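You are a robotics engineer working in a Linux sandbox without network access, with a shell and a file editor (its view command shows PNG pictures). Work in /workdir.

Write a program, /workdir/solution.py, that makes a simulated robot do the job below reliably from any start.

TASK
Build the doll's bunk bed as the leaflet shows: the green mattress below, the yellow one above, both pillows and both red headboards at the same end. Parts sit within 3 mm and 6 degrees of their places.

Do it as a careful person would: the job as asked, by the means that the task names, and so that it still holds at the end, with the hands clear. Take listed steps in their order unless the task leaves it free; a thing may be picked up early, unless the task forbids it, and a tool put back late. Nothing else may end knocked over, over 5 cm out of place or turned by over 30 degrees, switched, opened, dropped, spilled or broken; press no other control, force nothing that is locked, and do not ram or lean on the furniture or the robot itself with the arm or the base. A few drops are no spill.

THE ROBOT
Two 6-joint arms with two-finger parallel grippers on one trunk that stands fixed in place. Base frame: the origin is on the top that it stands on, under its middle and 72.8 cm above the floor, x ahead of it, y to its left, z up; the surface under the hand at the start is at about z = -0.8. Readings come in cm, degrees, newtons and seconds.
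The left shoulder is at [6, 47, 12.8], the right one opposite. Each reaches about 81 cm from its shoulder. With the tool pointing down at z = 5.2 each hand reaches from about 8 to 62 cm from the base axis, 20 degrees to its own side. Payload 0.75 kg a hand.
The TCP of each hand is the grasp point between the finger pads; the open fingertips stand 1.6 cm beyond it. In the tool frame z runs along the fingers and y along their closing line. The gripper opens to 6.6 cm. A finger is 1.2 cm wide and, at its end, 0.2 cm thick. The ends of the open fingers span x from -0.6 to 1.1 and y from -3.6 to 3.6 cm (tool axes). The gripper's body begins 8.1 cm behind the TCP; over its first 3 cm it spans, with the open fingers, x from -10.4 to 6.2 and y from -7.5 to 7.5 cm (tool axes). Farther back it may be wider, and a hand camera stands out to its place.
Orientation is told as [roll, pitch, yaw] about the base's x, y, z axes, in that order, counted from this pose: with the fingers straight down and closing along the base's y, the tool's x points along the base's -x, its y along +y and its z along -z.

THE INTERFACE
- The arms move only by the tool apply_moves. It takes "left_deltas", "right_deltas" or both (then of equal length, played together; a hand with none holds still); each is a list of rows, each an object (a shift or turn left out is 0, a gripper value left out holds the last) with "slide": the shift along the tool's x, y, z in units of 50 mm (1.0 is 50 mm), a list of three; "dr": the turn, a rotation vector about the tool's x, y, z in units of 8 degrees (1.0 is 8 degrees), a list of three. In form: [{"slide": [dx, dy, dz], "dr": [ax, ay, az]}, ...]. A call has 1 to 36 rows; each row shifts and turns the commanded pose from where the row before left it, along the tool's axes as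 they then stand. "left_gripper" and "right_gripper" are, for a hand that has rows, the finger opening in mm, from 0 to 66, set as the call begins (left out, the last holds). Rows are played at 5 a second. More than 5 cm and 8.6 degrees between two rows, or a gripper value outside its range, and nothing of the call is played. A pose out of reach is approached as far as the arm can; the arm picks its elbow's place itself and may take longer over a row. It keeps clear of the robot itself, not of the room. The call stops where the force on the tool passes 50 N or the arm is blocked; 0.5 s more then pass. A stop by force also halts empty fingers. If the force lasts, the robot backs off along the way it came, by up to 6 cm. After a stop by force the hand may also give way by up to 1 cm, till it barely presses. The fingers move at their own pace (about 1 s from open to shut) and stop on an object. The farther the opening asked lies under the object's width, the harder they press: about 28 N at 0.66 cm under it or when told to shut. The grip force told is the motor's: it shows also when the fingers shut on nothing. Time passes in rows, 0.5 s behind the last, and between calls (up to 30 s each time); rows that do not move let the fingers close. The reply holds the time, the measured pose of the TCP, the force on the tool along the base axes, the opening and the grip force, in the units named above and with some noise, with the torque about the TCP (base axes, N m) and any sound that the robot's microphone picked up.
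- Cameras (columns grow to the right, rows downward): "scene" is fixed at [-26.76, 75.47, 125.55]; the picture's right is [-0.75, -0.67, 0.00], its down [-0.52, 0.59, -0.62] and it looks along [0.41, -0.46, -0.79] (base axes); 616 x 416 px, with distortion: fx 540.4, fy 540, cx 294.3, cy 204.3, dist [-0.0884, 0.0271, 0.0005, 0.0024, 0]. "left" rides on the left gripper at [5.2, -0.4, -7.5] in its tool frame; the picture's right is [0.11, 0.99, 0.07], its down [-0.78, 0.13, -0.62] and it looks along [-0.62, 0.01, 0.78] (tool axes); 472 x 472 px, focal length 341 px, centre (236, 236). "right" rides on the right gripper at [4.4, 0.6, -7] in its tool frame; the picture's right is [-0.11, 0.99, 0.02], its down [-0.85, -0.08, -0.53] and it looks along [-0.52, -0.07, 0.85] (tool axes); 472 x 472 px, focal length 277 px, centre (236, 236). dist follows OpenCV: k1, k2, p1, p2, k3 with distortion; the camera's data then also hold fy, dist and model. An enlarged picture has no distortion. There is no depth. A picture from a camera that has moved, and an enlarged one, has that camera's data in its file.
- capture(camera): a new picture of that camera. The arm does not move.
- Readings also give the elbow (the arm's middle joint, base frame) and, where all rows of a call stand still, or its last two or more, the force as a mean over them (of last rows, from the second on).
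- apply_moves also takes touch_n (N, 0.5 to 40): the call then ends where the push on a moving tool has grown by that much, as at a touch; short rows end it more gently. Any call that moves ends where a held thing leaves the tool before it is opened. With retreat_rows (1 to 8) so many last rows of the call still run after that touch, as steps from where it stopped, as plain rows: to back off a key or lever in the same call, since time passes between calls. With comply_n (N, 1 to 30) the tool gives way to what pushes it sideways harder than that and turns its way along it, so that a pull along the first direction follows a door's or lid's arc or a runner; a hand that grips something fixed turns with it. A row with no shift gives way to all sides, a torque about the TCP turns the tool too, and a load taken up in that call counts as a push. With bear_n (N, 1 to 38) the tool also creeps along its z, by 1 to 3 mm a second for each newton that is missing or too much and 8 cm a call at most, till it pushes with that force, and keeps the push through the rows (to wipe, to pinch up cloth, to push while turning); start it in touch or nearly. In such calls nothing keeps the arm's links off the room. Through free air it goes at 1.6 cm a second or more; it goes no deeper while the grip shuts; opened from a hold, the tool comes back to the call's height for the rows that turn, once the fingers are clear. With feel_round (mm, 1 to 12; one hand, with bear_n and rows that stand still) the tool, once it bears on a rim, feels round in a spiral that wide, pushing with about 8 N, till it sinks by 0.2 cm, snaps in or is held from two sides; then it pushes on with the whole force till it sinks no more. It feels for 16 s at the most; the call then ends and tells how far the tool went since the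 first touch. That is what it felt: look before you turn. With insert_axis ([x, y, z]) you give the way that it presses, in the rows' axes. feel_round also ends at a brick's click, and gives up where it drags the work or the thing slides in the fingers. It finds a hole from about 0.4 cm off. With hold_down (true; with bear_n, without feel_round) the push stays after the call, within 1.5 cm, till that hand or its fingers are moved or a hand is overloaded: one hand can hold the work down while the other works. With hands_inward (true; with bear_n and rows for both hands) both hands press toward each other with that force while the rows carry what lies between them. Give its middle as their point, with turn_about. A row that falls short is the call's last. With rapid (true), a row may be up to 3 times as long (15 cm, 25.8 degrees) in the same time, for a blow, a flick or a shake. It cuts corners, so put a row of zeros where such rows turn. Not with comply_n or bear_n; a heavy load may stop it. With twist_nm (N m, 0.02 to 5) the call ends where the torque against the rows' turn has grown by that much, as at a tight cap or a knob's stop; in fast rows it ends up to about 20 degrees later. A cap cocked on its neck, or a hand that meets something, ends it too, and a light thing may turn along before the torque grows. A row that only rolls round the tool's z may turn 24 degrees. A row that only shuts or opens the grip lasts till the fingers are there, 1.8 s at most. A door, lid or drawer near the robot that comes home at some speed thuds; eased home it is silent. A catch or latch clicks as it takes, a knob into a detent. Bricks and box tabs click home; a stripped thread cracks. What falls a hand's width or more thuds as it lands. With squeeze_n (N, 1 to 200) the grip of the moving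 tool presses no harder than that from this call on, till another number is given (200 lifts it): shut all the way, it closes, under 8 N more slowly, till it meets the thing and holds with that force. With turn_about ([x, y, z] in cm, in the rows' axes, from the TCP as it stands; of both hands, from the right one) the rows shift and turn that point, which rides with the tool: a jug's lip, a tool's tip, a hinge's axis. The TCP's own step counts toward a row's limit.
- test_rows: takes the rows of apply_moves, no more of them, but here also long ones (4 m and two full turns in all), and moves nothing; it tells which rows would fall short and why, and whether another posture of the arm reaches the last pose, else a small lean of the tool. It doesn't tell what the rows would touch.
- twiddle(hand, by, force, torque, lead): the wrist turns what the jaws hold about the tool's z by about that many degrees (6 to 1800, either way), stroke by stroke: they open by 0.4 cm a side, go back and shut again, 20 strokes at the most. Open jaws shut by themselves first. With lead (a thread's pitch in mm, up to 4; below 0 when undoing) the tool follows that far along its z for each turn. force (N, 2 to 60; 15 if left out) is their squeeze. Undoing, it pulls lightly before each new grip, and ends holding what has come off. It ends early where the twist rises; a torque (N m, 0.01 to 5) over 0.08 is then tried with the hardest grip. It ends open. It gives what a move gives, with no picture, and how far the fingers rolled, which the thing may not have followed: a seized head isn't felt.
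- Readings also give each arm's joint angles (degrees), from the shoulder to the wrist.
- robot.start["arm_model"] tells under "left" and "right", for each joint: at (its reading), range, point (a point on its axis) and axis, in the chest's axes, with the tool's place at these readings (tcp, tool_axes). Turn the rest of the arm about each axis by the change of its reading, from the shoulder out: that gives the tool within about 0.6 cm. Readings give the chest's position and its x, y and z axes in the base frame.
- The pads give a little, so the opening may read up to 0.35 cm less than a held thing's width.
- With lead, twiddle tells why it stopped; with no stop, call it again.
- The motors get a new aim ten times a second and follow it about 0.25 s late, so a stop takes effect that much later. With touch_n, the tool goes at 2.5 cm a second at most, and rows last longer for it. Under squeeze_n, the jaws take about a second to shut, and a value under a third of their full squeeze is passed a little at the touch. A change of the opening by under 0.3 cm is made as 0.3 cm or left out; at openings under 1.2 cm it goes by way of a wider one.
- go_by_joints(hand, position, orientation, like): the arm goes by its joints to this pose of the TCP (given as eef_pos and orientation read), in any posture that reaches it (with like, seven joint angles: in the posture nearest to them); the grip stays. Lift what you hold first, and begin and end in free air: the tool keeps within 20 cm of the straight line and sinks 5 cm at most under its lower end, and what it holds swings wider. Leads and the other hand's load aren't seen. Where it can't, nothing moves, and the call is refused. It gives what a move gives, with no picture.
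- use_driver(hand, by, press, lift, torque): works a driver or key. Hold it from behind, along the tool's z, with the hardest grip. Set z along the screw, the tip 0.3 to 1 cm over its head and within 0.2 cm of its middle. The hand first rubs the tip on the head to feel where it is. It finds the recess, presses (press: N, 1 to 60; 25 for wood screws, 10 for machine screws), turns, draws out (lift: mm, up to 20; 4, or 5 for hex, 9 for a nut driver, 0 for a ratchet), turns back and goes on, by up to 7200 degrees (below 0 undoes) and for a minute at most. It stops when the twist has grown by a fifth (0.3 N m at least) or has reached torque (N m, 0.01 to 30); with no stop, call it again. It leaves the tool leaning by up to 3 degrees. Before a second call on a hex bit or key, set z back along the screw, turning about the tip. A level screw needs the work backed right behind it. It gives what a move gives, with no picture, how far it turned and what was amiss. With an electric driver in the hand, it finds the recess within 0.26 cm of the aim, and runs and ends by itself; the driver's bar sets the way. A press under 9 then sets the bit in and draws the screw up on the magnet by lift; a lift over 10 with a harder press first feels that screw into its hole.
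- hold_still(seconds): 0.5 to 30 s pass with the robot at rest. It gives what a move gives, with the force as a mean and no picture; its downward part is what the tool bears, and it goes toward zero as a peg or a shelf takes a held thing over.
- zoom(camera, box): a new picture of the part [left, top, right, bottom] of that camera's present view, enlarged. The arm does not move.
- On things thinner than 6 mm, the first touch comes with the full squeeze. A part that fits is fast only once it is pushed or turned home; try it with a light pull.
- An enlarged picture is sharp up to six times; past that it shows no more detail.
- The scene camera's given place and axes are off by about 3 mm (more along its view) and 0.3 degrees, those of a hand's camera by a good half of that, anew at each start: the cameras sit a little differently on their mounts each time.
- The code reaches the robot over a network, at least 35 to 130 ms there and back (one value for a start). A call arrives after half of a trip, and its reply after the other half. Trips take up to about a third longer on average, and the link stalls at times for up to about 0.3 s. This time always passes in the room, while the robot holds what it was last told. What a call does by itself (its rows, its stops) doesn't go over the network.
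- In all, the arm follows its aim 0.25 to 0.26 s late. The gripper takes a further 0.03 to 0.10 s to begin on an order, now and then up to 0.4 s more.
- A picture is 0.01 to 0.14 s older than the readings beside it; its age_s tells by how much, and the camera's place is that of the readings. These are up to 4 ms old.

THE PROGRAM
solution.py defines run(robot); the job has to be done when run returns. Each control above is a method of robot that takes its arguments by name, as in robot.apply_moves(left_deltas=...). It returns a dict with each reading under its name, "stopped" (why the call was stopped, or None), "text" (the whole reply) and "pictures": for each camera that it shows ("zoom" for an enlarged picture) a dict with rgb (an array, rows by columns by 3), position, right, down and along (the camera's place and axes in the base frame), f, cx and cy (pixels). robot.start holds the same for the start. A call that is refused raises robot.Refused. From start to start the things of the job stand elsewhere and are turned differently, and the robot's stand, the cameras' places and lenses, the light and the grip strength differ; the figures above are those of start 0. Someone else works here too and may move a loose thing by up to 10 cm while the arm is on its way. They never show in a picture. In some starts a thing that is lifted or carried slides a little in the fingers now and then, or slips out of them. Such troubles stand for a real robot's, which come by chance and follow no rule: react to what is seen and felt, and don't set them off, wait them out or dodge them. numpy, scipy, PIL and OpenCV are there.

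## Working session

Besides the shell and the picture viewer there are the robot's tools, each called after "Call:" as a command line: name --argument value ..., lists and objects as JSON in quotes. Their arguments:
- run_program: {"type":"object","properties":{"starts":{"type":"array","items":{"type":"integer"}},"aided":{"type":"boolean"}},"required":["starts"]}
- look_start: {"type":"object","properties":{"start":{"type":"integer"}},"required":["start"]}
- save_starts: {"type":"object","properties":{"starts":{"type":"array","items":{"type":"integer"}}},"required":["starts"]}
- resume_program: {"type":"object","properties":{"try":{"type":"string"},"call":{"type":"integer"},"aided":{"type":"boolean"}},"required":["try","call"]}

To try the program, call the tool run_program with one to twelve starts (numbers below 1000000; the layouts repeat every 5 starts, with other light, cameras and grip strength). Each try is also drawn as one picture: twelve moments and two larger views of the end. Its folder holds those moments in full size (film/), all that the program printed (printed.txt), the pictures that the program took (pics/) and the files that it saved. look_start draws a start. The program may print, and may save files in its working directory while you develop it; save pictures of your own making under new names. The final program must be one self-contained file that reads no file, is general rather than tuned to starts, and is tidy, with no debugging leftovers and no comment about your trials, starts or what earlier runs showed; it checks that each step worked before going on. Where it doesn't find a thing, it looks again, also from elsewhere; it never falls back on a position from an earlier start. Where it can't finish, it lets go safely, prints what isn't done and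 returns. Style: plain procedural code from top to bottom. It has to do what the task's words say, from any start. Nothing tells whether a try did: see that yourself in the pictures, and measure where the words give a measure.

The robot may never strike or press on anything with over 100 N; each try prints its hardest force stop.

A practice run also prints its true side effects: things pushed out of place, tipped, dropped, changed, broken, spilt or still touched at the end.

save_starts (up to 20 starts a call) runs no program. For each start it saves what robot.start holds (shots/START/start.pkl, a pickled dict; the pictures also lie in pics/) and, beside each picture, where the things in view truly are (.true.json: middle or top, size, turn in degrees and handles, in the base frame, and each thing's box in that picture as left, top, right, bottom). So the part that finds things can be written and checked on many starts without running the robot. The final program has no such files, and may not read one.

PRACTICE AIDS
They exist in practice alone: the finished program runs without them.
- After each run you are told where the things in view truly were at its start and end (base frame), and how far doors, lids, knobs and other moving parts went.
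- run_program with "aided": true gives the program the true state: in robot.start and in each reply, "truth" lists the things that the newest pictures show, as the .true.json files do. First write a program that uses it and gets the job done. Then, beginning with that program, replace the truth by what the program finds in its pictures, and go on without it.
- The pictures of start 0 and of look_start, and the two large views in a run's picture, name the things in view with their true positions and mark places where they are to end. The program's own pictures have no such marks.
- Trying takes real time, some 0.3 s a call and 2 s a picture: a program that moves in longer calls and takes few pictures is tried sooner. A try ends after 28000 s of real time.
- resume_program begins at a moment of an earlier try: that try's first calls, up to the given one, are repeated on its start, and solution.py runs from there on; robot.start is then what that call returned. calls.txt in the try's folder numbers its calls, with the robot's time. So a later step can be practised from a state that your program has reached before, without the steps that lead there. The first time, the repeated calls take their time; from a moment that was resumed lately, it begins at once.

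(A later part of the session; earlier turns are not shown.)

View /workdir/pics/m.png

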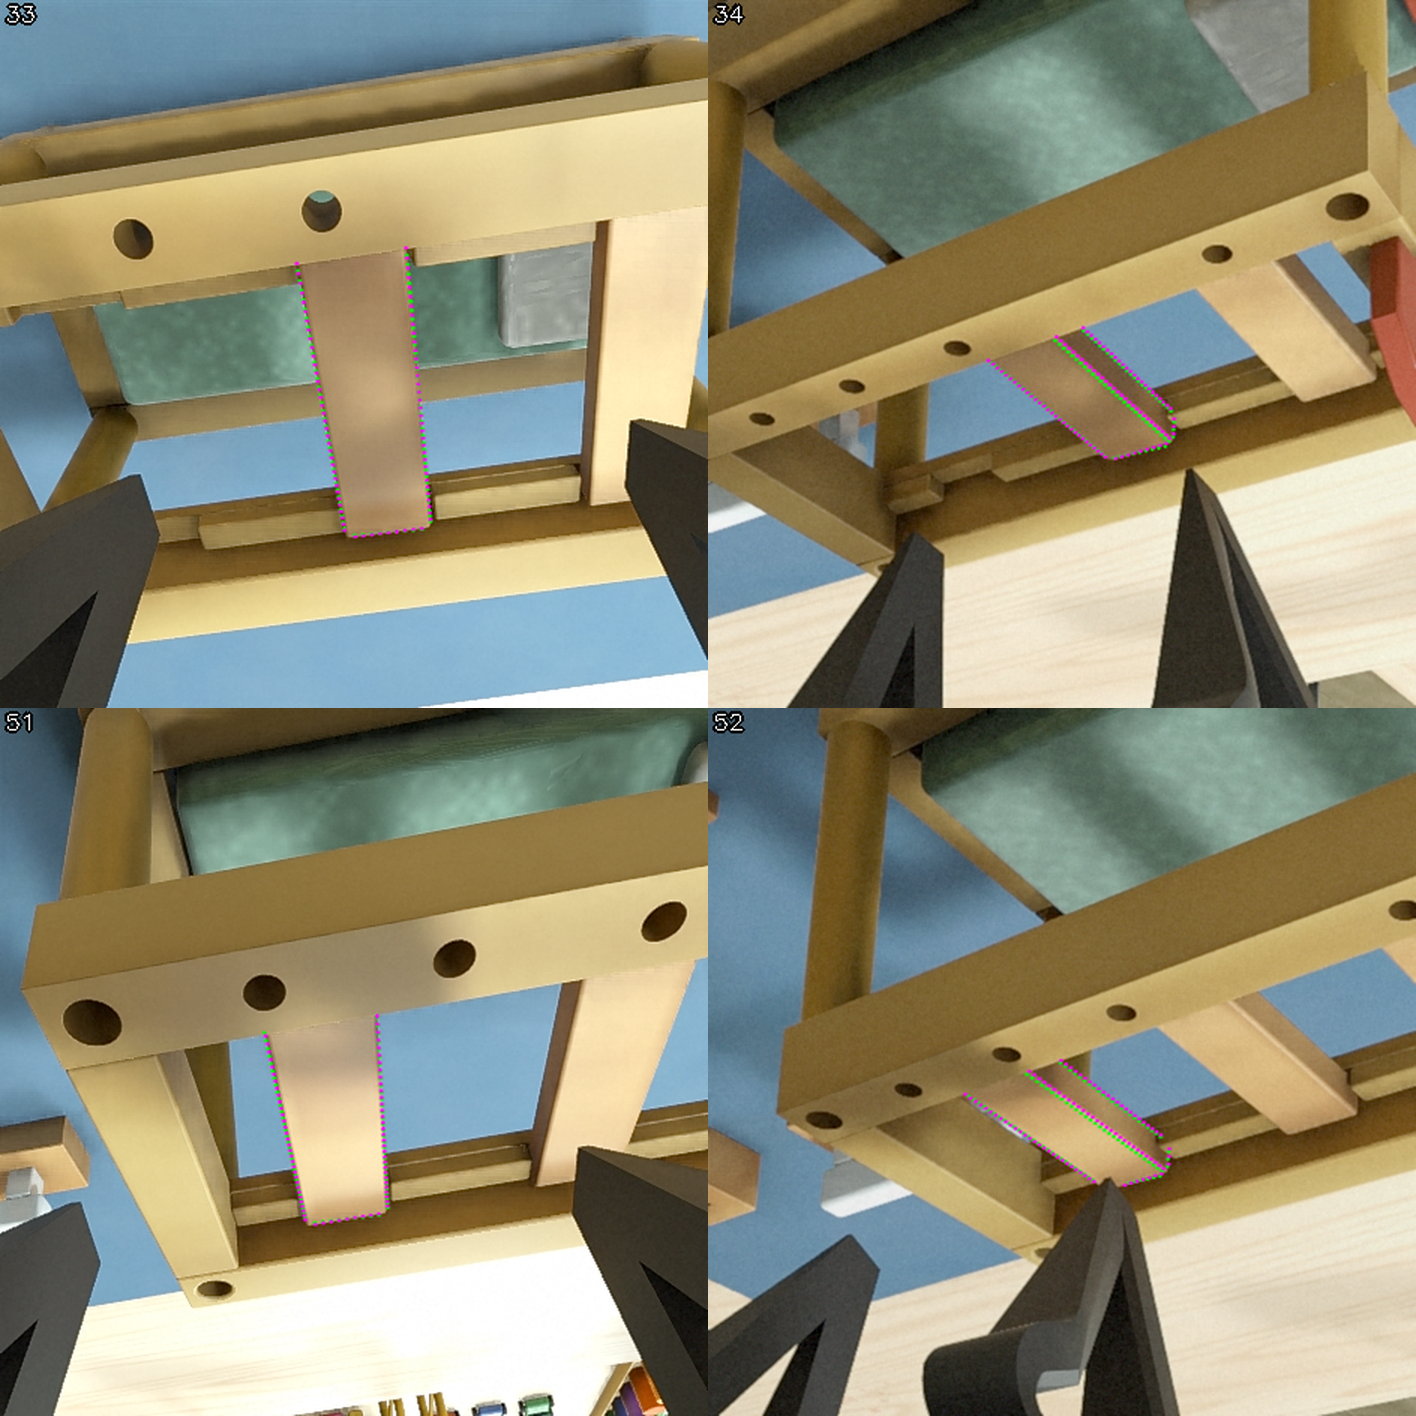

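```bash
cd /workdir && cat build.sh && wc -l src/*
```

```text
#!/bin/bash
# build.sh [extra files]: concatenates src into solution.py
cd /workdir; cat src/a_base.py src/b_shapes.py src/c_vision.py src/d_*.py "$@" > solution.py; cp solution.py dev/S.py; python3 -m py_compile solution.py; rm -rf __pycache__
  224 src/a_base.py
  128 src/b_shapes.py
  259 src/c_vision.py
  173 src/d_1_space.py
  112 src/d_2_calib.py
  121 src/d_3_find.py
  363 src/d_4_work.py
 1380 total
```

```bash
cd /workdir && cat src/a_base.py src/b_shapes.py
```

```text
"""Builds the doll's bunk bed in the leaflet's order. Lengths are in cm, angles in degrees."""
from itertools import product

import cv2
import numpy as np
from numpy.linalg import inv, norm
from scipy.spatial.transform import Rotation

# ---------------------------------------------------------------- poses


def pose(rotation, position):
    T = np.eye(4)
    T[:3, :3], T[:3, 3] = rotation, position
    return T


def shift(x, y, z):
    return pose(np.eye(3), (x, y, z))


def turn(x, y, z):
    return pose(cv2.Rodrigues(np.radians([x, y, z]))[0], (0, 0, 0))


def from_six(six):
    return shift(*six[:3]) @ turn(*six[3:])


def to_six(T):
    return np.r_[T[:3, 3], Rotation.from_matrix(T[:3, :3]).as_rotvec(degrees=True)]


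def tipped(pivot, x, y):
    return shift(*pivot) @ turn(x, y, 0) @ shift(*np.negative(pivot))


def carry(T, points):
    return np.asarray(points, float) @ T[:3, :3].T + T[:3, 3]


def unit(v):
    return v / np.maximum(norm(v, axis=-1, keepdims=True), 1e-12)


def heading(v):
    return np.degrees(np.arctan2(v[1], v[0]))


def raised(T, height):
    return shift(0, 0, height) @ T


# ---------------------------------------------------------------- arm model

SHOULDER = {'left': np.array([6, 47, 12.8]), 'right': np.array([6, -47, 12.8])}
UPPER_ARM, FOREARM, HAND_LENGTH = 30.594, 30.0, 19.98
JOINT_LOW = np.array([-150, -150, 18, -120, 15, -170])
JOINT_HIGH = np.array([150, -12, 150, 120, 119, 170])
# A joint's aim must lead it by SAG * load, plus FRICTION + LOAD_FRICTION * |load| along its way.
SAG = np.array([0, -0.81, -0.353, -1.548, -1.627, 0])
FRICTION = np.array([0.164, 0.395, 0.275, 0.116, 0.213, 0.184])
LOAD_FRICTION = np.array([0, 0.388, 0.131, 0.88, 0, 0])
# Spread of an arm's errors: joint zeros, flex of shoulder and elbow, its foot, its camera's mount.
ERROR_SPREAD = np.array([3, 2, 2, 4, 4, 4, 0.6, 0.6, 0.3, 0.3, 0.3, 0.4, 0.4, 0.01,
                         0.2, 0.2, 0.25, 0.2, 0.2, 0.2])


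def arm_links(side, q):
    """Frames of the upper arm, the forearm, the wrist and the tool."""
    upper = shift(*SHOULDER[side]) @ turn(0, 0, q[0]) @ turn(0, q[1], 0)
    fore = upper @ shift(UPPER_ARM, 0, 0) @ turn(0, q[2], 0)
    wrist = fore @ shift(FOREARM, 0, 0) @ turn(q[3], 0, 0) @ turn(0, q[4], 0)
    return upper, fore, wrist, wrist @ shift(HAND_LENGTH, 0, 0) @ turn(q[5], 0, 0) @ turn(0, 90, 0)


def forward(side, q):
    return arm_links(side, q)[3]


def inverse(side, T, least_bend=0):
    """The joints for a tool pose. Out of reach, the arm points at it with its elbow at `least_bend`."""
    wrist = T[:3, 3] - HAND_LENGTH * T[:3, 2] - SHOULDER[side]
    span = norm(wrist)
    bend = np.arccos(np.clip((span ** 2 - UPPER_ARM ** 2 - FOREARM ** 2) / (2 * UPPER_ARM * FOREARM),
                             -1, np.cos(np.radians(least_bend))))
    lift = -np.arcsin(wrist[2] / span) - np.arctan2(FOREARM * np.sin(bend), UPPER_ARM + FOREARM * np.cos(bend))
    M = (turn(0, 0, heading(wrist)) @ turn(0, np.degrees(lift + bend), 0)).T @ T @ turn(0, -90, 0)
    return np.degrees([np.arctan2(wrist[1], wrist[0]), lift, bend, np.arctan2(M[1, 0], -M[2, 0]),
                       np.arccos(np.clip(M[0, 0], -1, 1)), np.arctan2(M[0, 1], M[0, 2])])


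def joint_loads(side, q):
    """Gravity's moment about each joint, in kg m."""
    upper, fore, wrist, tool = arm_links(side, q)
    masses = [(1.214, fore[:3, 3]), (2.175, wrist[:3, 3]), (1.0, tool[:3, 3])]
    loads = np.zeros(6)
    for i, at, axis, first in ((1, upper, upper[:3, 1], 0), (2, fore, fore[:3, 1], 1),
                               (3, wrist, fore[:3, 0], 2), (4, wrist, wrist[:3, 1], 2)):
        lever = sum(mass * (place - at[:3, 3]) for mass, place in masses[first:])
        loads[i] = 0.01 * (axis[1] * lever[0] - axis[0] * lever[1])
    return loads


def arm_foot(side, errors):
    return shift(*SHOULDER[side]) @ from_six(errors[8:14]) @ shift(*-SHOULDER[side])


def joint_errors(errors, loads):
    return errors[:6] + np.r_[0, errors[6:8] * (loads[1:3] - (1.5, 0.9)), 0, 0, 0]


def true_tool(side, errors, q):
    """Where the tool really is when the motors read q."""
    return arm_foot(side, errors) @ forward(side, q + joint_errors(errors, joint_loads(side, q)))


def tool_pose(arm):
    return true_tool(arm['side'], arm['errors'], arm['q'])


def camera_mount(arm):
    return arm['mount'] @ from_six(arm['errors'][14:])


def joints_for(arm, tool):
    q = inverse(arm['side'], inv(arm_foot(arm['side'], arm['errors'])) @ tool)
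    return q - joint_errors(arm['errors'], joint_loads(arm['side'], q - arm['errors'][:6]))


def joint_room(arm, tool):
    """Degrees left to the nearest joint limit; below zero the pose is out of reach."""
    q = inverse(arm['side'], inv(arm_foot(arm['side'], arm['errors'])) @ tool) - arm['errors'][:6]
    return min((q - JOINT_LOW).min(), (JOINT_HIGH - q).min())


# ---------------------------------------------------------------- moving


def read_pose(reply, side):
    rotation = Rotation.from_euler('xyz', reply[side + '_orientation'], degrees=True).as_matrix()
    return pose(rotation @ np.diag([-1, 1, -1]), reply[side + '_eef_pos'])


def take_readings(job, reply):
    for side, arm in job['arms'].items():
        arm['q'] = inverse(side, read_pose(reply, side))
        arm['opening'], arm['squeeze'] = reply[side + '_opening'], reply[side + '_grasp_force']
    job['stop'] = reply.get('stopped') or ''


def lead(side, q, sense):
    """The joint aims that hold the arm at q while its joints turn in this sense."""
    loads = joint_loads(side, q)
    return q + SAG * loads + sense * (FRICTION + LOAD_FRICTION * np.abs(loads))


def resting_aim(arm):
    return forward(arm['side'], lead(arm['side'], arm['q'], 0))


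def play(job, arm, aims, rest, opening=None):
    """Sends the arm's aim through these poses; False if it was stopped or fell short."""
    rows = []
    for aim in aims:
        step = to_six(inv(arm['aim']) @ aim)
        for left in range(int(max(norm(step[:3]) / 4.7, norm(step[3:]) / 8.2)) + 1, 0, -1):
            step = to_six(inv(arm['aim']) @ aim) / left
            slide, spin = np.round(step[:3] / 5, 3), np.round(step[3:] / 8, 3)
            rows.append({'slide': slide.tolist(), 'dr': spin.tolist()})
            arm['aim'] = arm['aim'] @ from_six(np.r_[slide * 5, spin * 8])
    rows += [{'slide': [0, 0, 0]}] * rest
    grip = {} if opening is None else {arm['side'] + '_gripper': float(np.clip(10 * opening, 0, 66))}
    for first in range(0, len(rows), 36):
        reply = job['robot'].apply_moves(**{arm['side'] + '_deltas': rows[first:first + 36]}, **grip)
        take_readings(job, reply)
        if reply['stopped'] or 'out of reach' in reply['text']:
            arm['aim'] = resting_aim(arm)
            return False
    return True


def between(side, start, goal, share):
    """A pose on the way between two postures: the TCP goes straight, the wrist turns evenly."""
    line = (1 - share) * forward(side, start)[:3, 3] + share * forward(side, goal)[:3, 3]
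    return pose(forward(side, start + share * (goal - start))[:3, :3], line)


def move(job, arm, *tools, pace=2.5, free=True, opening=None):
    """Takes the tool through these poses, at most `pace` cm a row. What it misses by in free air is learnt."""
    side, aims, last = arm['side'], [], arm['q']
    for tool in tools:
        start, goal = last, joints_for(arm, tool)
        way = norm(forward(side, goal)[:3, 3] - forward(side, start)[:3, 3])
        count = int(1.5 * max(way / pace, np.abs(goal - start).max() / 7.5)) + 2
        for t in np.arange(1, count + 1) / count:
            q = inverse(side, between(side, start, goal, t * t * (3 - 2 * t)), JOINT_LOW[2] - 3)
            q = np.clip(q, JOINT_LOW - 3, JOINT_HIGH + 3)
            led = lead(side, q, np.clip((q - last) * count ** 2 / 0.05, -1, 1))
            aims.append(forward(side, led))
            last = q
    done = play(job, arm, aims, 2, opening)
    if done and free:
        miss = norm(to_six(inv(forward(side, last)) @ forward(side, arm['q'])) / np.repeat((0.3, 0.9), 3))
        arm['aim'] = forward(side, led + (0.9 - 0.7 / (1 + miss ** 2)) * (arm['q'] - last))
    return done


def sunk(arm, depth):
    """The joints after the shoulder alone has lowered the tool by so much."""
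    return arm['q'] + (0, np.degrees(depth / norm(tool_pose(arm)[:2, 3] - SHOULDER[arm['side']][:2])), 0, 0, 0, 0)


def sink(job, arm, depth):
    """Lowers the tool by the shoulder. Friction holds the other joints, so it strays less than in a move."""
    goal = sunk(arm, depth)
    play(job, arm, [forward(arm['side'], lead(arm['side'], goal, np.sign(goal - arm['q'])))], 2)


def set_grip(job, arm, opening):
    if not play(job, arm, [], 5, opening):
        play(job, arm, [], 3, opening)


# ---------------------------------------------------------------- the parts
# A part's x points to the head end, its y to the bed's front (the rail with the small holes).
# Boxes are (x0, x1, y0, y1, z0, z1, rounding), rods (x, y, radius, z0, z1), holes (x, y, z, radius).

CORNERS = [(x, y) for x in (-8.2, 8.2) for y in (-3.7, 3.7)]
POST_HEIGHT = 7.2
RING = np.array([(np.cos(a), np.sin(a), 0) for a in np.arange(16) * np.pi / 8])
RING_WAY = np.cross((0, 0, 1), RING)

# gates: heights over its seat at which it meets a narrow place. keys: the points that must pass there,
# play: their room along x and y, probe: how far it is pushed into a gate before it counts as stuck.
# grips (point, tool yaw), width, bite: how it is held. same: turns that leave it the same.
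# stands, lies: (turn about x, turn about y, height over the board) as laid out, and after a fall.
# holder: how deep it stands in one. stand_off: it comes down this far in front of the bed.
# way: its poses from its seat as it goes in. The ladder's foot is held off the rails;
# a slat goes in edge first and slides up to the side of its pocket.
ONE_WAY, TWO_WAYS = [np.eye(4)], [np.eye(4), turn(0, 0, 180)]
MATTRESS = {'gates': [0.8], 'keys': [(7.3, 0, 0), (-7.3, 0, 0)], 'play': (0.2, 0.15), 'probe': 0,
            'grips': [((0.2, 0, 1.45), 180), ((0.2, 0, 1.45), 0)], 'width': 5.7, 'bite': 0.4, 'same': ONE_WAY,
            'stands': [(0, 0, 0)], 'lies': [(0, 0, 0)], 'holder': 0}
KINDS = {
    'lower frame': {'same': ONE_WAY, 'stands': [(0, 0, 3.2)], 'lies': [], 'holder': 0},
    'green mattress': MATTRESS,
    'yellow mattress': MATTRESS,
    'upper frame': {'gates': [1.2], 'keys': [(x, y, -2) for x, y in CORNERS], 'play': (0.14, 0.14), 'probe': 0.7,
                    'grips': [((0, y, -0.65), yaw) for y in (3.7, -3.7) for yaw in (180, 0)], 'width': 1.4,
                    'bite': 0.65, 'same': ONE_WAY, 'stands': [(0, 0, 2)], 'lies': [(0, 0, 2)], 'holder': 0},
    'ladder': {'gates': [1.1], 'keys': [(1.3, -1.08, -1.1), (-1.3, -1.08, -1.1)], 'play': (0.07, 0.07), 'probe': 0.5,
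               'grips': [((0, 0, 1.5), -90), ((0, 0, 1.5), 90)], 'width': 3.7, 'bite': 0.7, 'same': ONE_WAY,
               'stands': [(2.5, 0, 12.45), (-2.5, 0, 12.45)], 'lies': [(-90, 0, 0.3), (84, 0, 1.5)], 'holder': 2.3,
               'stand_off': 2.5, 'way': [tipped((0, -1, -1), 1.8, 0)]},
    'guard rail': {'gates': [1.1], 'keys': [(3, 0, -1.1), (-3, 0, -1.1)], 'play': (0.07, 0.07), 'probe': 0.5,
                   'grips': [((0, 0, 2.15), 0)], 'width': 1.0, 'bite': 0.65, 'same': TWO_WAYS,
                   'stands': [(0, 0, 1.6)], 'lies': [(90, 0, 0.5), (-90, 0, 0.5)], 'holder': 1.6},
    'post': {'gates': [1.2], 'keys': [(0, 0, -4.7)], 'play': (0.12, 0.12), 'probe': 0,
             'grips': [((0, 0, 2.3), 0)], 'width': 1.4, 'bite': 1.2,
             'same': [turn(0, 0, yaw) @ turn(flip, 0, 0) for flip in (0, 180) for yaw in range(0, 360, 20)],
             'stands': [(0, 0, 5.2)], 'lies': [(0, 90, 0.7)], 'holder': 1.5},
    'slat': {'gates': [1.6, 0.65], 'keys': [(x, y, -0.4) for x in (-0.9, 0.9) for y in (-2.95, 2.95)],
             'play': (0.2, 0.07), 'probe': 0.5, 'grips': [((0, 0, 0.05), 90)], 'width': 1.8, 'bite': 0.3,
             'same': TWO_WAYS, 'stands': [(0, 0, 1.1), (0, 0, 0.4)], 'lies': [(0, 0, 0.4)], 'holder': 0,
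             'way': [shift(x, 0, 0) @ tipped((-0.87, 0, -0.38), 0, -roll) for x, roll in ((0.25, 12), (-0.2, 12), (-0.12, 5))]}}

# The leaflet's steps: the part, the frame that takes it, and its place in that frame.
STEPS = ([('green mattress', 'lower frame', (0, 0, -0.8))]
         + [('post', 'lower frame', (x, y, POST_HEIGHT / 2)) for x, y in CORNERS]
         + [('upper frame', 'lower frame', (0, 0, POST_HEIGHT + 2))]
         + [('slat', 'upper frame', (x, 0, -1.2)) for x in (5, 0, -5)]
         + [('yellow mattress', 'upper frame', (0, 0, -0.8)), ('guard rail', 'upper frame', (2.6, 3.7, 0)),
            ('ladder', 'upper frame', (-4.5, 4.78, 0))])


def box_distances(boxes, points):
    """Distance of each point from each box, negative inside."""
    out = np.maximum(boxes[:, 0:6:2] - points[:, None], points[:, None] - boxes[:, 1:6:2])
    return norm(np.maximum(out, 0), axis=2) + np.minimum(out.max(2), 0)


def spaced(low, high, step):
    count = max(int((high - low) / step), 1)
    return low + (np.arange(count) + 0.5) * (high - low) / count


def make_shape(size, boxes=(), rods=(), holes=(), curved=(), step=0.25, slack=0.035):
    """Samples edges and coloured spots. The boxes that stand for curved pieces give no edges."""
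    solid = np.array([box for _, box in [*boxes, *curved]], float).reshape(-1, 7) * size
    edges, spots = [], []
    for i, (colour, _) in enumerate([*boxes, *curved]):
        rounding = solid[i, 6]
        low, high = solid[i, 0:6:2] + rounding, solid[i, 1:6:2] - rounding
        rest = np.delete(solid, i, 0)
        for k, sign_a, sign_b in product(range(3), (-1, 1), (-1, 1)):
            way, a, b = np.roll(np.eye(3), -k, 0) * [[1], [sign_a], [sign_b]]
            for along in spaced(low[k] + 0.05, high[k] - 0.05, step):
                core = np.where(way > 0, along, np.where(a + b > 0, high, low))
                if i < len(boxes) and (box_distances(rest, core[None] + (a + b) * rounding) > 0.03).all():
                    edges.append(np.r_[core, way, a, b, rounding])
        for k, end in product(range(3), (0, 1)):
            grid = [[solid[i, 2 * k + end]] if j == k else spaced(low[j], high[j], 3 * step) for j in range(3)]
            spots += [(colour, spot) for spot in product(*grid)]
    for colour, rod in rods:
        x, y, radius, z0, z1 = np.array(rod) * size
        spots += [(colour, spot) for z in spaced(z0, z1, 0.7) for spot in (x, y, z) + RING[::2] * radius]
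    points = np.array([spot for _, spot in spots])
    return {'boxes': solid, 'rods': np.array([rod for _, rod in rods]).reshape(-1, 5) * size,
            'holes': np.array(holes).reshape(-1, 4) * size, 'edges': np.array(edges).reshape(-1, 13),
            'spots': points, 'colours': np.array([colour for colour, _ in spots]),
            'middle': (points.min(0) + points.max(0)) / 2, 'slack': slack,
            'bounds': np.vstack([solid] + [size * np.array([x - r, x + r, y - r, y + r, z0, z1, 0])
                                           for _, (x, y, r, z0, z1) in rods])}


def make_shapes(size):
    def painted(colour, pieces):
        return [(colour, piece) for piece in pieces]

    frame = painted('wood', [(-8.9, 8.9, 3, 4.4, -2, 0, 0.03), (-8.9, 8.9, -4.4, -3, -2, 0, 0.03),
                             (7.5, 8.9, -3, 3, -2, 0, 0.03), (-8.9, -7.5, -3, 3, -2, 0, 0.03)])
    frame += painted('red', [(7.8, 8.6, -2.7, 2.7, 0, 1.4, 0.03)])
    arch = painted('red', [(7.8, 8.6, -half, half, low, high, 0)
                           for half, low, high in ((2.7, 1.4, 2), (2.2, 2, 2.5), (1.4, 2.5, 2.8))])
    sockets = [(x, y, 0, 0.37) for x, y in CORNERS]
    base = painted('wood', [(x - 0.9, x + 0.9, -3, 3, -1.6, -0.8, 0.03) for x in (-5, 0, 5)])
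    ledges = painted('wood', [(-7.5, 7.5, y, y + 0.6, -2, -1.63, 0.03) for y in (-3, 2.4)])
    ledges += painted('wood', [(x0, x1, y, y + 0.6, -1.63, -1.15, 0.03) for y in (-3, 2.4)
                               for x0, x1 in ((-7.5, -6), (-4, -1), (1, 4), (6, 7.5))])
    stiles = [(x - 0.45, x + 0.45, -0.31, 0.31, -12.15, 2.2, 0.1) for x in (-1.4, 1.4)]
    hooks = [(x - 0.45, x + 0.45, -1.54, -0.28, 0, 1.2, 0.08) for x in (-1.3, 1.3)]
    rungs = [(-1.3, 1.3, -0.26, 0.26, z - 0.27, z + 0.27, 0.1) for z in 2.19 * np.arange(5) - 10.17]
    shapes = {
        'lower frame': make_shape(size, frame + base, holes=sockets, curved=arch),
        'upper frame': make_shape(size, frame + ledges, curved=arch,
                                  holes=sockets + [(x, 3.7, 0, 0.26) for x in (5.6, -0.4, -3.2, -5.8)]),
        'post': make_shape(size, rods=painted('wood', [(0, 0, 0.7, -3.6, 3.6), (0, 0, 0.34, 3.6, 4.7),
                                                       (0, 0, 0.34, -4.7, -3.6)])),
        'slat': make_shape(size, painted('wood', [(-0.9, 0.9, -2.95, 2.95, -0.4, 0.4, 0.06)]), step=0.15),
        'guard rail': make_shape(size, painted('white', [(-4, 4, -0.5, 0.5, 1.5, 2.8, 0.15),
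                                                         (2.5, 3.5, -0.5, 0.5, 0, 1.6, 0.05),
                                                         (-3.5, -2.5, -0.5, 0.5, 0, 1.6, 0.05)]),
                                 painted('wood', [(x, 0, 0.2, -1.1, 0) for x in (-3, 3)]), step=0.15),
        'ladder': make_shape(size, painted('white', stiles + hooks + rungs),
                             painted('wood', [(x, -1.08, 0.21, -1.1, 0) for x in (-1.3, 1.3)]), step=0.2)}
    for colour in ('green', 'yellow'):
        shapes[colour + ' mattress'] = make_shape(size, [(colour, (-7.3, 7.3, -2.85, 2.85, 0, 1.95, 0.3)),
                                                         ('white', (3.7, 6.7, -2.2, 2.2, 1.6, 2.7, 0.25))], slack=0.1)
    return shapes
```

```bash
cd /workdir && cat src/d_4_work.py
```

```text
# ---------------------------------------------------------------- picking up

APPROACH = 3.5


def frame_of(job, kind):
    return next(thing for thing in job['things'] if thing['kind'] == kind)


def seat_of(job, step):
    return frame_of(job, step[1])['pose'] @ shift(*np.multiply(step[2], job['size']))


def awkwardness(job, arm, tool, opening, points):
    """How near a tool pose is to the arm's limits and to other things; infinite if it won't do."""
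    joints = min(joint_room(arm, tool), joint_room(arm, raised(tool, APPROACH))) if tool[2, 2] < -0.3 else 0
    if joints < 1:
        return np.inf
    boxes = hand_boxes(opening)
    fingers, body = boxes[boxes[:, 5] > -4], boxes[boxes[:, 5] <= -4]
    at_fingers = min(gap(points, fingers, tool), room_left(carry(tool, box_corners(fingers)), job['board'] - 0.2))
    at_body = min(gap(points, body, tool), room_left(carry(tool, box_corners(body)), job['board']))
    if at_fingers < -0.4 or at_body < 0.2:
        return np.inf
    return max(0, 1 - joints / 12) + 2 * max(0, 0.5 - at_fingers) + 2 * max(0, 1.5 - at_body)


def off_the_ground(job, thing, tool):
    """The tool drawn back till its tips are clear of what the thing rests on."""
    half = width_of(job, thing) / 2 + 0.5
    tips = carry(tool, list(product((PAD - 0.6, PAD + 0.6), (-half, half), [TIP])))
    too_low = max(spots_of(job, thing)[:, 2].min(), job['board']) + 0.05 - tips[:, 2].min()
    return tool @ shift(0, 0, max(too_low, 0) / min(tool[2, 2], -0.3))


def plan_grip(job, thing, seat):
    """The easiest way to hold a thing both where it is and in its seat:
    (cost, arm, its turn as it lies, tool pose in the part, its turn in the seat)."""
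    def to_take(tool):
        shallow = off_the_ground(job, thing, tool)
        lost = apart(tool, shallow, 0)
        return lost + awkwardness(job, arm, shallow, min(width + 1.6, 6.6), points) if lost < kind['bite'] + 0.3 else np.inf

    def to_seat(tool):
        return awkwardness(job, arm, tool, width + 0.5, points)

    def options(T, effort):
        tools = [(same, T @ same @ grip) for same in kind['same']]
        rated = [(effort(tool), same, tool) for same, tool in tools if tool[2, 2] < -0.3]
        return [(cost, same, joints_for(arm, tool)) for cost, same, tool in rated if cost < np.inf]

    kind, points, width, plans = KINDS[thing['kind']], obstacles(job, thing), width_of(job, thing), []
    for arm, (point, yaw), lean in product(job['arms'].values(), kind['grips'], range(-65, 66, 5)):
        grip = (shift(*np.multiply(point, job['size'])) @ turn(0, 0, yaw) @ DOWN @ turn(0, lean, 0)
                @ shift(-PAD, 0, kind['bite'] - TIP))
        cost, takes = abs(lean + 5) / 25 + max(0, lean - 5, -25 - lean) / 10, options(thing['pose'], to_take)
        for take, put in product(takes, takes and options(seat, to_seat)):
            twist = abs(take[2][5] - put[2][5]) + abs(take[2][3]) + abs(put[2][3]) + abs(put[2][5]) / 4
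            plans.append((cost + take[0] + put[0] + twist / 200, arm, take[1], grip, put[1]))
    return min(plans, key=lambda plan: plan[0], default=None)


def look_closely(job, arm, thing):
    """Updates a loose thing's pose from the hand's camera, or forgets it. True if it is about where it was."""
    before = thing['pose']
    T, score = fit_loose(job, thing, [before], snap(job, arm, spots_of(job, thing)), True)
    if score < 0.6:
        forget(job, thing)
        return False
    thing['pose'] = T
    return apart(T, before, 5) < 1.3


def widest_opening(job, arm, openings, but=None):
    """The first of these openings that the fingers have room for, or else the last."""
    points, tool = obstacles(job, but), tool_pose(arm)
    return next((opening for opening in openings if gap(points, hand_boxes(opening), tool) > 0.5), openings[-1])


def open_wide(job, arm):
    """Opens the fingers as far as there is room, so that they hide little from the camera."""
    opening = widest_opening(job, arm, (6.6, 5.5, 4.5, 3.5, 0))
    if opening > arm['opening'] + 0.4:
        set_grip(job, arm, opening)


def let_go(job, arm, thing):
    """Stops pressing, opens the fingers and draws them off a thing."""
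    held = max(arm['opening'], width_of(job, thing))
    opening = widest_opening(job, arm, np.minimum(held + np.array([2.4, 1.8, 1.2, 0.7]), 6.6), thing)
    play(job, arm, [resting_aim(arm)], 1)
    set_grip(job, arm, opening)
    if arm['opening'] < opening - 0.2:
        set_grip(job, arm, arm['opening'] - 0.05)
    move(job, arm, within_reach(arm, tool_pose(arm) @ shift(0, 0, -APPROACH)), pace=1.2, free=False)
    open_wide(job, arm)


def pick_up(job, arm, thing, grip):
    """True once the thing hangs in the fingers."""
    width = width_of(job, thing)
    if not travel(job, arm, thing['pose'] @ grip @ shift(0, 0, -APPROACH)):
        return False
    open_wide(job, arm)
    if not look_closely(job, arm, thing):
        return False
    goal = off_the_ground(job, thing, thing['pose'] @ grip)
    for allowed in (0.2, 0.25, 0.3, 0.4):
        move(job, arm, goal @ shift(0, 0, -2.5), opening=width + 1.6)
        move(job, arm, goal, pace=0.8, free=False)
        miss = apart(tool_pose(arm), goal, 0)
        if miss <= allowed:
            set_grip(job, arm, width - 0.25 if soft(thing) else 0)
        if not allowed < miss < 0.8:
            break
    if not holds(job, arm, thing):
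        let_go(job, arm, thing)
        return False
    thing['grip'], thing['origin'] = inv(thing['pose']) @ tool_pose(arm), thing['pose']
    up = thing['pose'][:3, 2] if thing['pose'][2, 2] > 0.99 else np.array([0, 0, 1])
    move(job, arm, shift(*APPROACH * up) @ tool_pose(arm), pace=0.8)
    return holds(job, arm, thing)


def put_back(job, arm, thing):
    """Returns the held thing to where it was taken from."""
    thing['pose'] = thing['origin']
    if travel(job, arm, raised(thing['pose'] @ thing['grip'], APPROACH), thing):
        move(job, arm, thing['pose'] @ thing['grip'], pace=0.6, free=False)
    let_go(job, arm, thing)


# ---------------------------------------------------------------- watching the bed


def built(job):
    return [thing for thing in job['things'] if thing['seated']]


def bed_spots(job):
    return np.vstack([spots_of(job, thing) for thing in built(job)])


def top_frame(job):
    """The highest frame of the bed so far, and its shape with the posts that stand."""
    frame = max((thing for thing in built(job) if 'frame' in thing['kind']), key=lambda thing: thing['pose'][2, 3])
    rods = [rod + (inv(frame['pose']) @ post['pose'])[[0, 1, 3, 2, 2], [3, 3, 0, 3, 3]]
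            for post in built(job) if post['kind'] == 'post' for rod in job['shapes']['post']['rods']]
    return frame, dict(job['shapes'][frame['kind']], rods=np.reshape(rods, (-1, 5)))


def follow_bed(job, arm, closer=()):
    """Looks at the whole bed and takes over any shift of it; False if it isn't to be seen."""
    def refit(guess, pictures):
        change = guess @ inv(frame['pose'])
        covers = [(cover, change @ T) for cover, T in covers_for(job, frame)]
        return fit(shape, guess, pictures, (0.3, 0.3, 0.03, 0.15, 0.15, 1.5), 0.5, covers)

    frame, shape = top_frame(job)
    T, score = refit(frame['pose'], [snap(job, arm, bed_spots(job)), *closer])
    if score < 0.55:
        picture, upright = snap(job, arm), shift(*-frame['pose'][:2, 3], 0) @ frame['pose']
        guesses = candidates(shape, [turn(0, 0, yaw) @ upright for yaw in range(-60, 61, 4)], picture, T[:3, 3], 12)
        rough = [refit(guess, [picture])[::-1] for _, guess in guesses + [(score, T)]]
        for _, guess in best_apart(rough, 3, 1, 5):
            close = snap(job, arm, carry(guess @ inv(frame['pose']), bed_spots(job)))
            T, score = max((T, score), refit(guess, [close]), key=lambda pair: pair[1])
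    if score >= 0.55:
        change = shift(*T[:2, 3], frame['pose'][2, 3]) @ turn(0, 0, heading(T[:, 0])) @ inv(frame['pose'])
        job['bed'] = change @ job['bed']
        for thing in built(job):
            thing['pose'] = change @ thing['pose']
    return score >= 0.55


def two_views(job, arm, thing, step):
    """Pictures of a part and its seat from both hands, made to agree by the frame that both show; none if the bed
    isn't to be seen. What the hands disagree by is kept as the arm's bias."""
    (frame, shape), own, seat, around = top_frame(job), job['shapes'][thing['kind']], seat_of(job, step), bed_spots(job)
    around = around[box_distances(own['bounds'], carry(inv(seat), around)).min(1) < 4]
    near, far = (snap(job, each, np.vstack([spots_of(job, thing), carry(seat, own['spots']), around]))
                 for each in (arm, other_arm(job, arm)))
    near['full_tint'] = 0.45
    if not follow_bed(job, other_arm(job, arm), [far]):
        return []
    covers, bias = covers_for(job, frame), shift(*0.8 * arm['bias'])
    T, _ = fit(shape, frame['pose'], [far], (0.04, 0.04, 0.04, 0.2, 0.2, 0.2), 0.15, covers, seat)
    far['camera'] = frame['pose'] @ inv(T) @ far['camera']
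    pictures, covers = [near, snap(job, arm, bed_spots(job))], [(cover, bias @ T) for cover, T in covers]
    T, score = fit(shape, bias @ frame['pose'], pictures, (0.07, 0.07, 0.05, 0.15, 0.15, 0.3), 0.25, covers, seat)
    change = frame['pose'] @ inv(T) if score > 0.5 else inv(bias)
    arm['bias'] = (inv(change) @ seat - seat)[:3, 3]
    near['camera'] = change @ near['camera']
    near['covers'] = [(fingers, change @ tool) for fingers, tool in near['covers']]
    return [near, far]


# ---------------------------------------------------------------- seating


def measure_grip(job, arm, thing, step, in_the_open):
    """Sees how the part sits in the fingers; False if it isn't to be seen in them.
    Only `in_the_open` does enough of it show to tell a large slide."""
    thing['pose'] = tool_pose(arm) @ inv(thing['grip'])
    pictures = holds(job, arm, thing) and two_views(job, arm, thing, step)
    if not pictures:
        return False
    shape, covers, tool = job['shapes'][thing['kind']], covers_for(job, thing), tool_pose(arm)
    T, score = fit(shape, thing['pose'], pictures, (0.3, 0.15, 0.3, 1.5, 4, 1.5), 0.35, covers, tool)
    for enough, swings in ((0.68, (-8, 0, 8)), (0.55, (-32, -24, -16, 16, 24, 32))):
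        if in_the_open and score < enough:
            slides = [tool @ shift(x, 0, z) @ turn(0, swing, 0) @ inv(thing['grip'])
                      for x, z, swing in product((-0.6, 0, 0.6), (-0.5, 0, 0.6), swings)]
            slid, better = best_fit(shape, [T] + slides, pictures, (0.5, 0.15, 0.5, 1.5, 8, 1.5), 0.5, covers, tool)
            T, score = (slid, better) if better > score + 0.05 else (T, score)
    if score < (0.5 if in_the_open else 0.45):
        return False
    grip = inv(T) @ tool
    if soft(thing):
        # Foam bends in the fingers: what is seen counts half, and the tips have to stay over the rails.
        grip = thing['grip'] @ from_six(to_six(inv(thing['grip']) @ grip) / 2)
        grip[2, 3] = max(grip[2, 3], TIP + 1.3)
    thing['pose'], thing['grip'] = T, grip
    return True


def key_offsets(job, thing, seat, T):
    """Where the keys of a part at pose T are from their seated places, along the bed's axes."""
    keys = np.multiply(KINDS[thing['kind']]['keys'], job['size'])
    return (carry(T, keys) - carry(seat, keys)) @ job['bed'][:3, :3]


def way_in(job, step, same=np.eye(4), aside=(0, 0, 0)):
    return [seat_of(job, step) @ shift(*aside) @ T @ same for T in KINDS[step[0]].get('way', ONE_WAY)]


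def ease_in(job, arm, thing, way):
    """Lines the held part up just over its seat and feels its way in; False if it got stuck."""
    def offsets(q):
        return key_offsets(job, thing, way[0], true_tool(arm['side'], arm['errors'], q) @ inv(thing['grip']))

    def height():
        return offsets(arm['q'])[:, 2].mean()

    kind = KINDS[thing['kind']]
    gates, tools = np.multiply(kind['gates'], job['size']), [T @ thing['grip'] for T in way]
    for allowed in np.arange(0.6, 1.7, 0.1):
        move(job, arm, raised(tools[0], gates[0] + 2.2), raised(tools[0], gates[0] + 0.35), pace=1)
        aside = offsets(sunk(arm, height() - gates[0]))[:, :2]
        if not holds(job, arm, thing):
            return False
        if norm(aside / kind['play'], axis=1).max() < allowed:
            break
    else:
        return False
    for gate in gates:
        for _ in range(2):
            sink(job, arm, max(height() - gate, 0) + (kind['probe'] or 0.5))
            if not kind['probe'] or height() < gate - 0.25:
                break
        else:
            return False
    move(job, arm, *tools[1:-1], raised(tools[-1], -0.25), pace=0.35, free=False)
    return True


def seat_part(job, arm, thing, step, same):
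    """Carries the held part to its seat and lowers it in. True once it is in, still held."""
    def over_seat(height, ahead=0):
        return way_in(job, step, same, (0, ahead, kind['gates'][0] + height))[0] @ thing['grip']

    def well_held():
        """A part that has swung far in the fingers is better taken anew, if it is easy to put down."""
        return (measure_grip(job, arm, thing, step, True)
                and joint_room(arm, way_in(job, step, same)[-1] @ thing['grip']) > -3
                and (kind['holder'] or norm(to_six(inv(as_taken) @ thing['grip'])[3:]) < 12))

    def is_in():
        return soft(thing) or (measure_grip(job, arm, thing, step, False) and key_offsets(
            job, thing, seat_of(job, step) @ same, thing['pose'])[:, 2].max() < 0.5 * kind['gates'][-1])

    kind, as_taken = KINDS[thing['kind']], thing['grip']
    if not follow_bed(job, other_arm(job, arm)):
        return False
    for attempt in range(24):
        if attempt % 6 == 0 and not (travel(job, arm, over_seat(2.5, kind.get('stand_off', 0)), thing) and well_held()):
            return False
        move(job, arm, over_seat(2.5), over_seat(0.7), pace=1)
        if not well_held():
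            return False
        dither = min(0.02 * attempt, 0.14) * turn(0, 0, 137 * attempt)[:3, 0] * (1, 0.5, 0)
        if ease_in(job, arm, thing, way_in(job, step, same, dither)) and is_in():
            return True
        move(job, arm, raised(tool_pose(arm), 1.5), pace=1, free=False)
    return False


def sits_right(job, arm, thing, step, same):
    """Whether a part that was let go is in its seat, by a second look if need be. One that is gone is forgotten."""
    shape, seen = job['shapes'][thing['kind']], False
    for _ in range(2):
        pictures, seat = two_views(job, arm, thing, step), seat_of(job, step) @ same
        if pictures:
            T, score = best_fit(shape, [thing['pose'], seat], pictures, (0.3, 0.3, 0.3, 2, 2, 2), 0.5,
                                covers_for(job, thing))
            if score > 0.5:
                thing['pose'], offsets, seen = T, key_offsets(job, thing, seat, T), True
                aside, above = (0.3, 0.4) if soft(thing) else (0.45, 0.25)
                if norm(offsets.mean(0) / (aside, aside, 0.22)) < 1 and offsets[:, 2].max() < above:
                    return True
        move(job, arm, within_reach(arm, raised(tool_pose(arm), 4)))
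        open_wide(job, arm)
    if not seen:
        forget(job, thing)
    return False


def try_step(job, step):
    """One go at a step of the leaflet."""
    def loose():
        return [thing for thing in job['things'] if thing['kind'] == step[0] and not thing['seated']]

    search(job, step[0])
    plans = [(plan, thing) for thing in loose() if (plan := plan_grip(job, thing, way_in(job, step)[-1]))]
    if not plans:
        for thing in loose():
            forget(job, thing)
        return
    (_, arm, lying, grip, same), thing = min(plans, key=lambda pair: pair[0][0] - 9 * ('grip' in pair[1]))
    thing['pose'] = thing['pose'] @ lying
    if not stand_by(job, other_arm(job, arm)) or not pick_up(job, arm, thing, grip):
        return
    if seat_part(job, arm, thing, step, same):
        let_go(job, arm, thing)
        if sits_right(job, arm, thing, step, same):
            thing['seated'], thing['pose'] = step, seat_of(job, step)
    elif holds(job, arm, thing):
        put_back(job, arm, thing)
    else:
        thing['pose'] = tool_pose(arm) @ inv(thing['grip'])
        forget(job, thing)
        let_go(job, arm, thing)


def steps_left(job):
    return [step for step in STEPS if not any(thing['seated'] == step for thing in job['things'])]


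def run(robot):
    job = start_job(robot)
    arms = list(job['arms'].values())
    if not any(calibrate(job, order) for order in (arms, arms[::-1], arms)):
        print('Not done: the lower frame was not found, so nothing was built.')
        return
    survey(job, [kind for kind in KINDS if kind != 'lower frame'], BOARD_PLACES, (0, 1), False, 0.7)
    tried = []
    while steps_left(job) and tried.count(steps_left(job)[0]) < 8:
        tried.append(steps_left(job)[0])
        try_step(job, tried[-1])
    for arm in arms:
        stand_by(job, arm)
    if steps_left(job):
        print('Not done:', ', '.join(step[0] for step in steps_left(job)))
```

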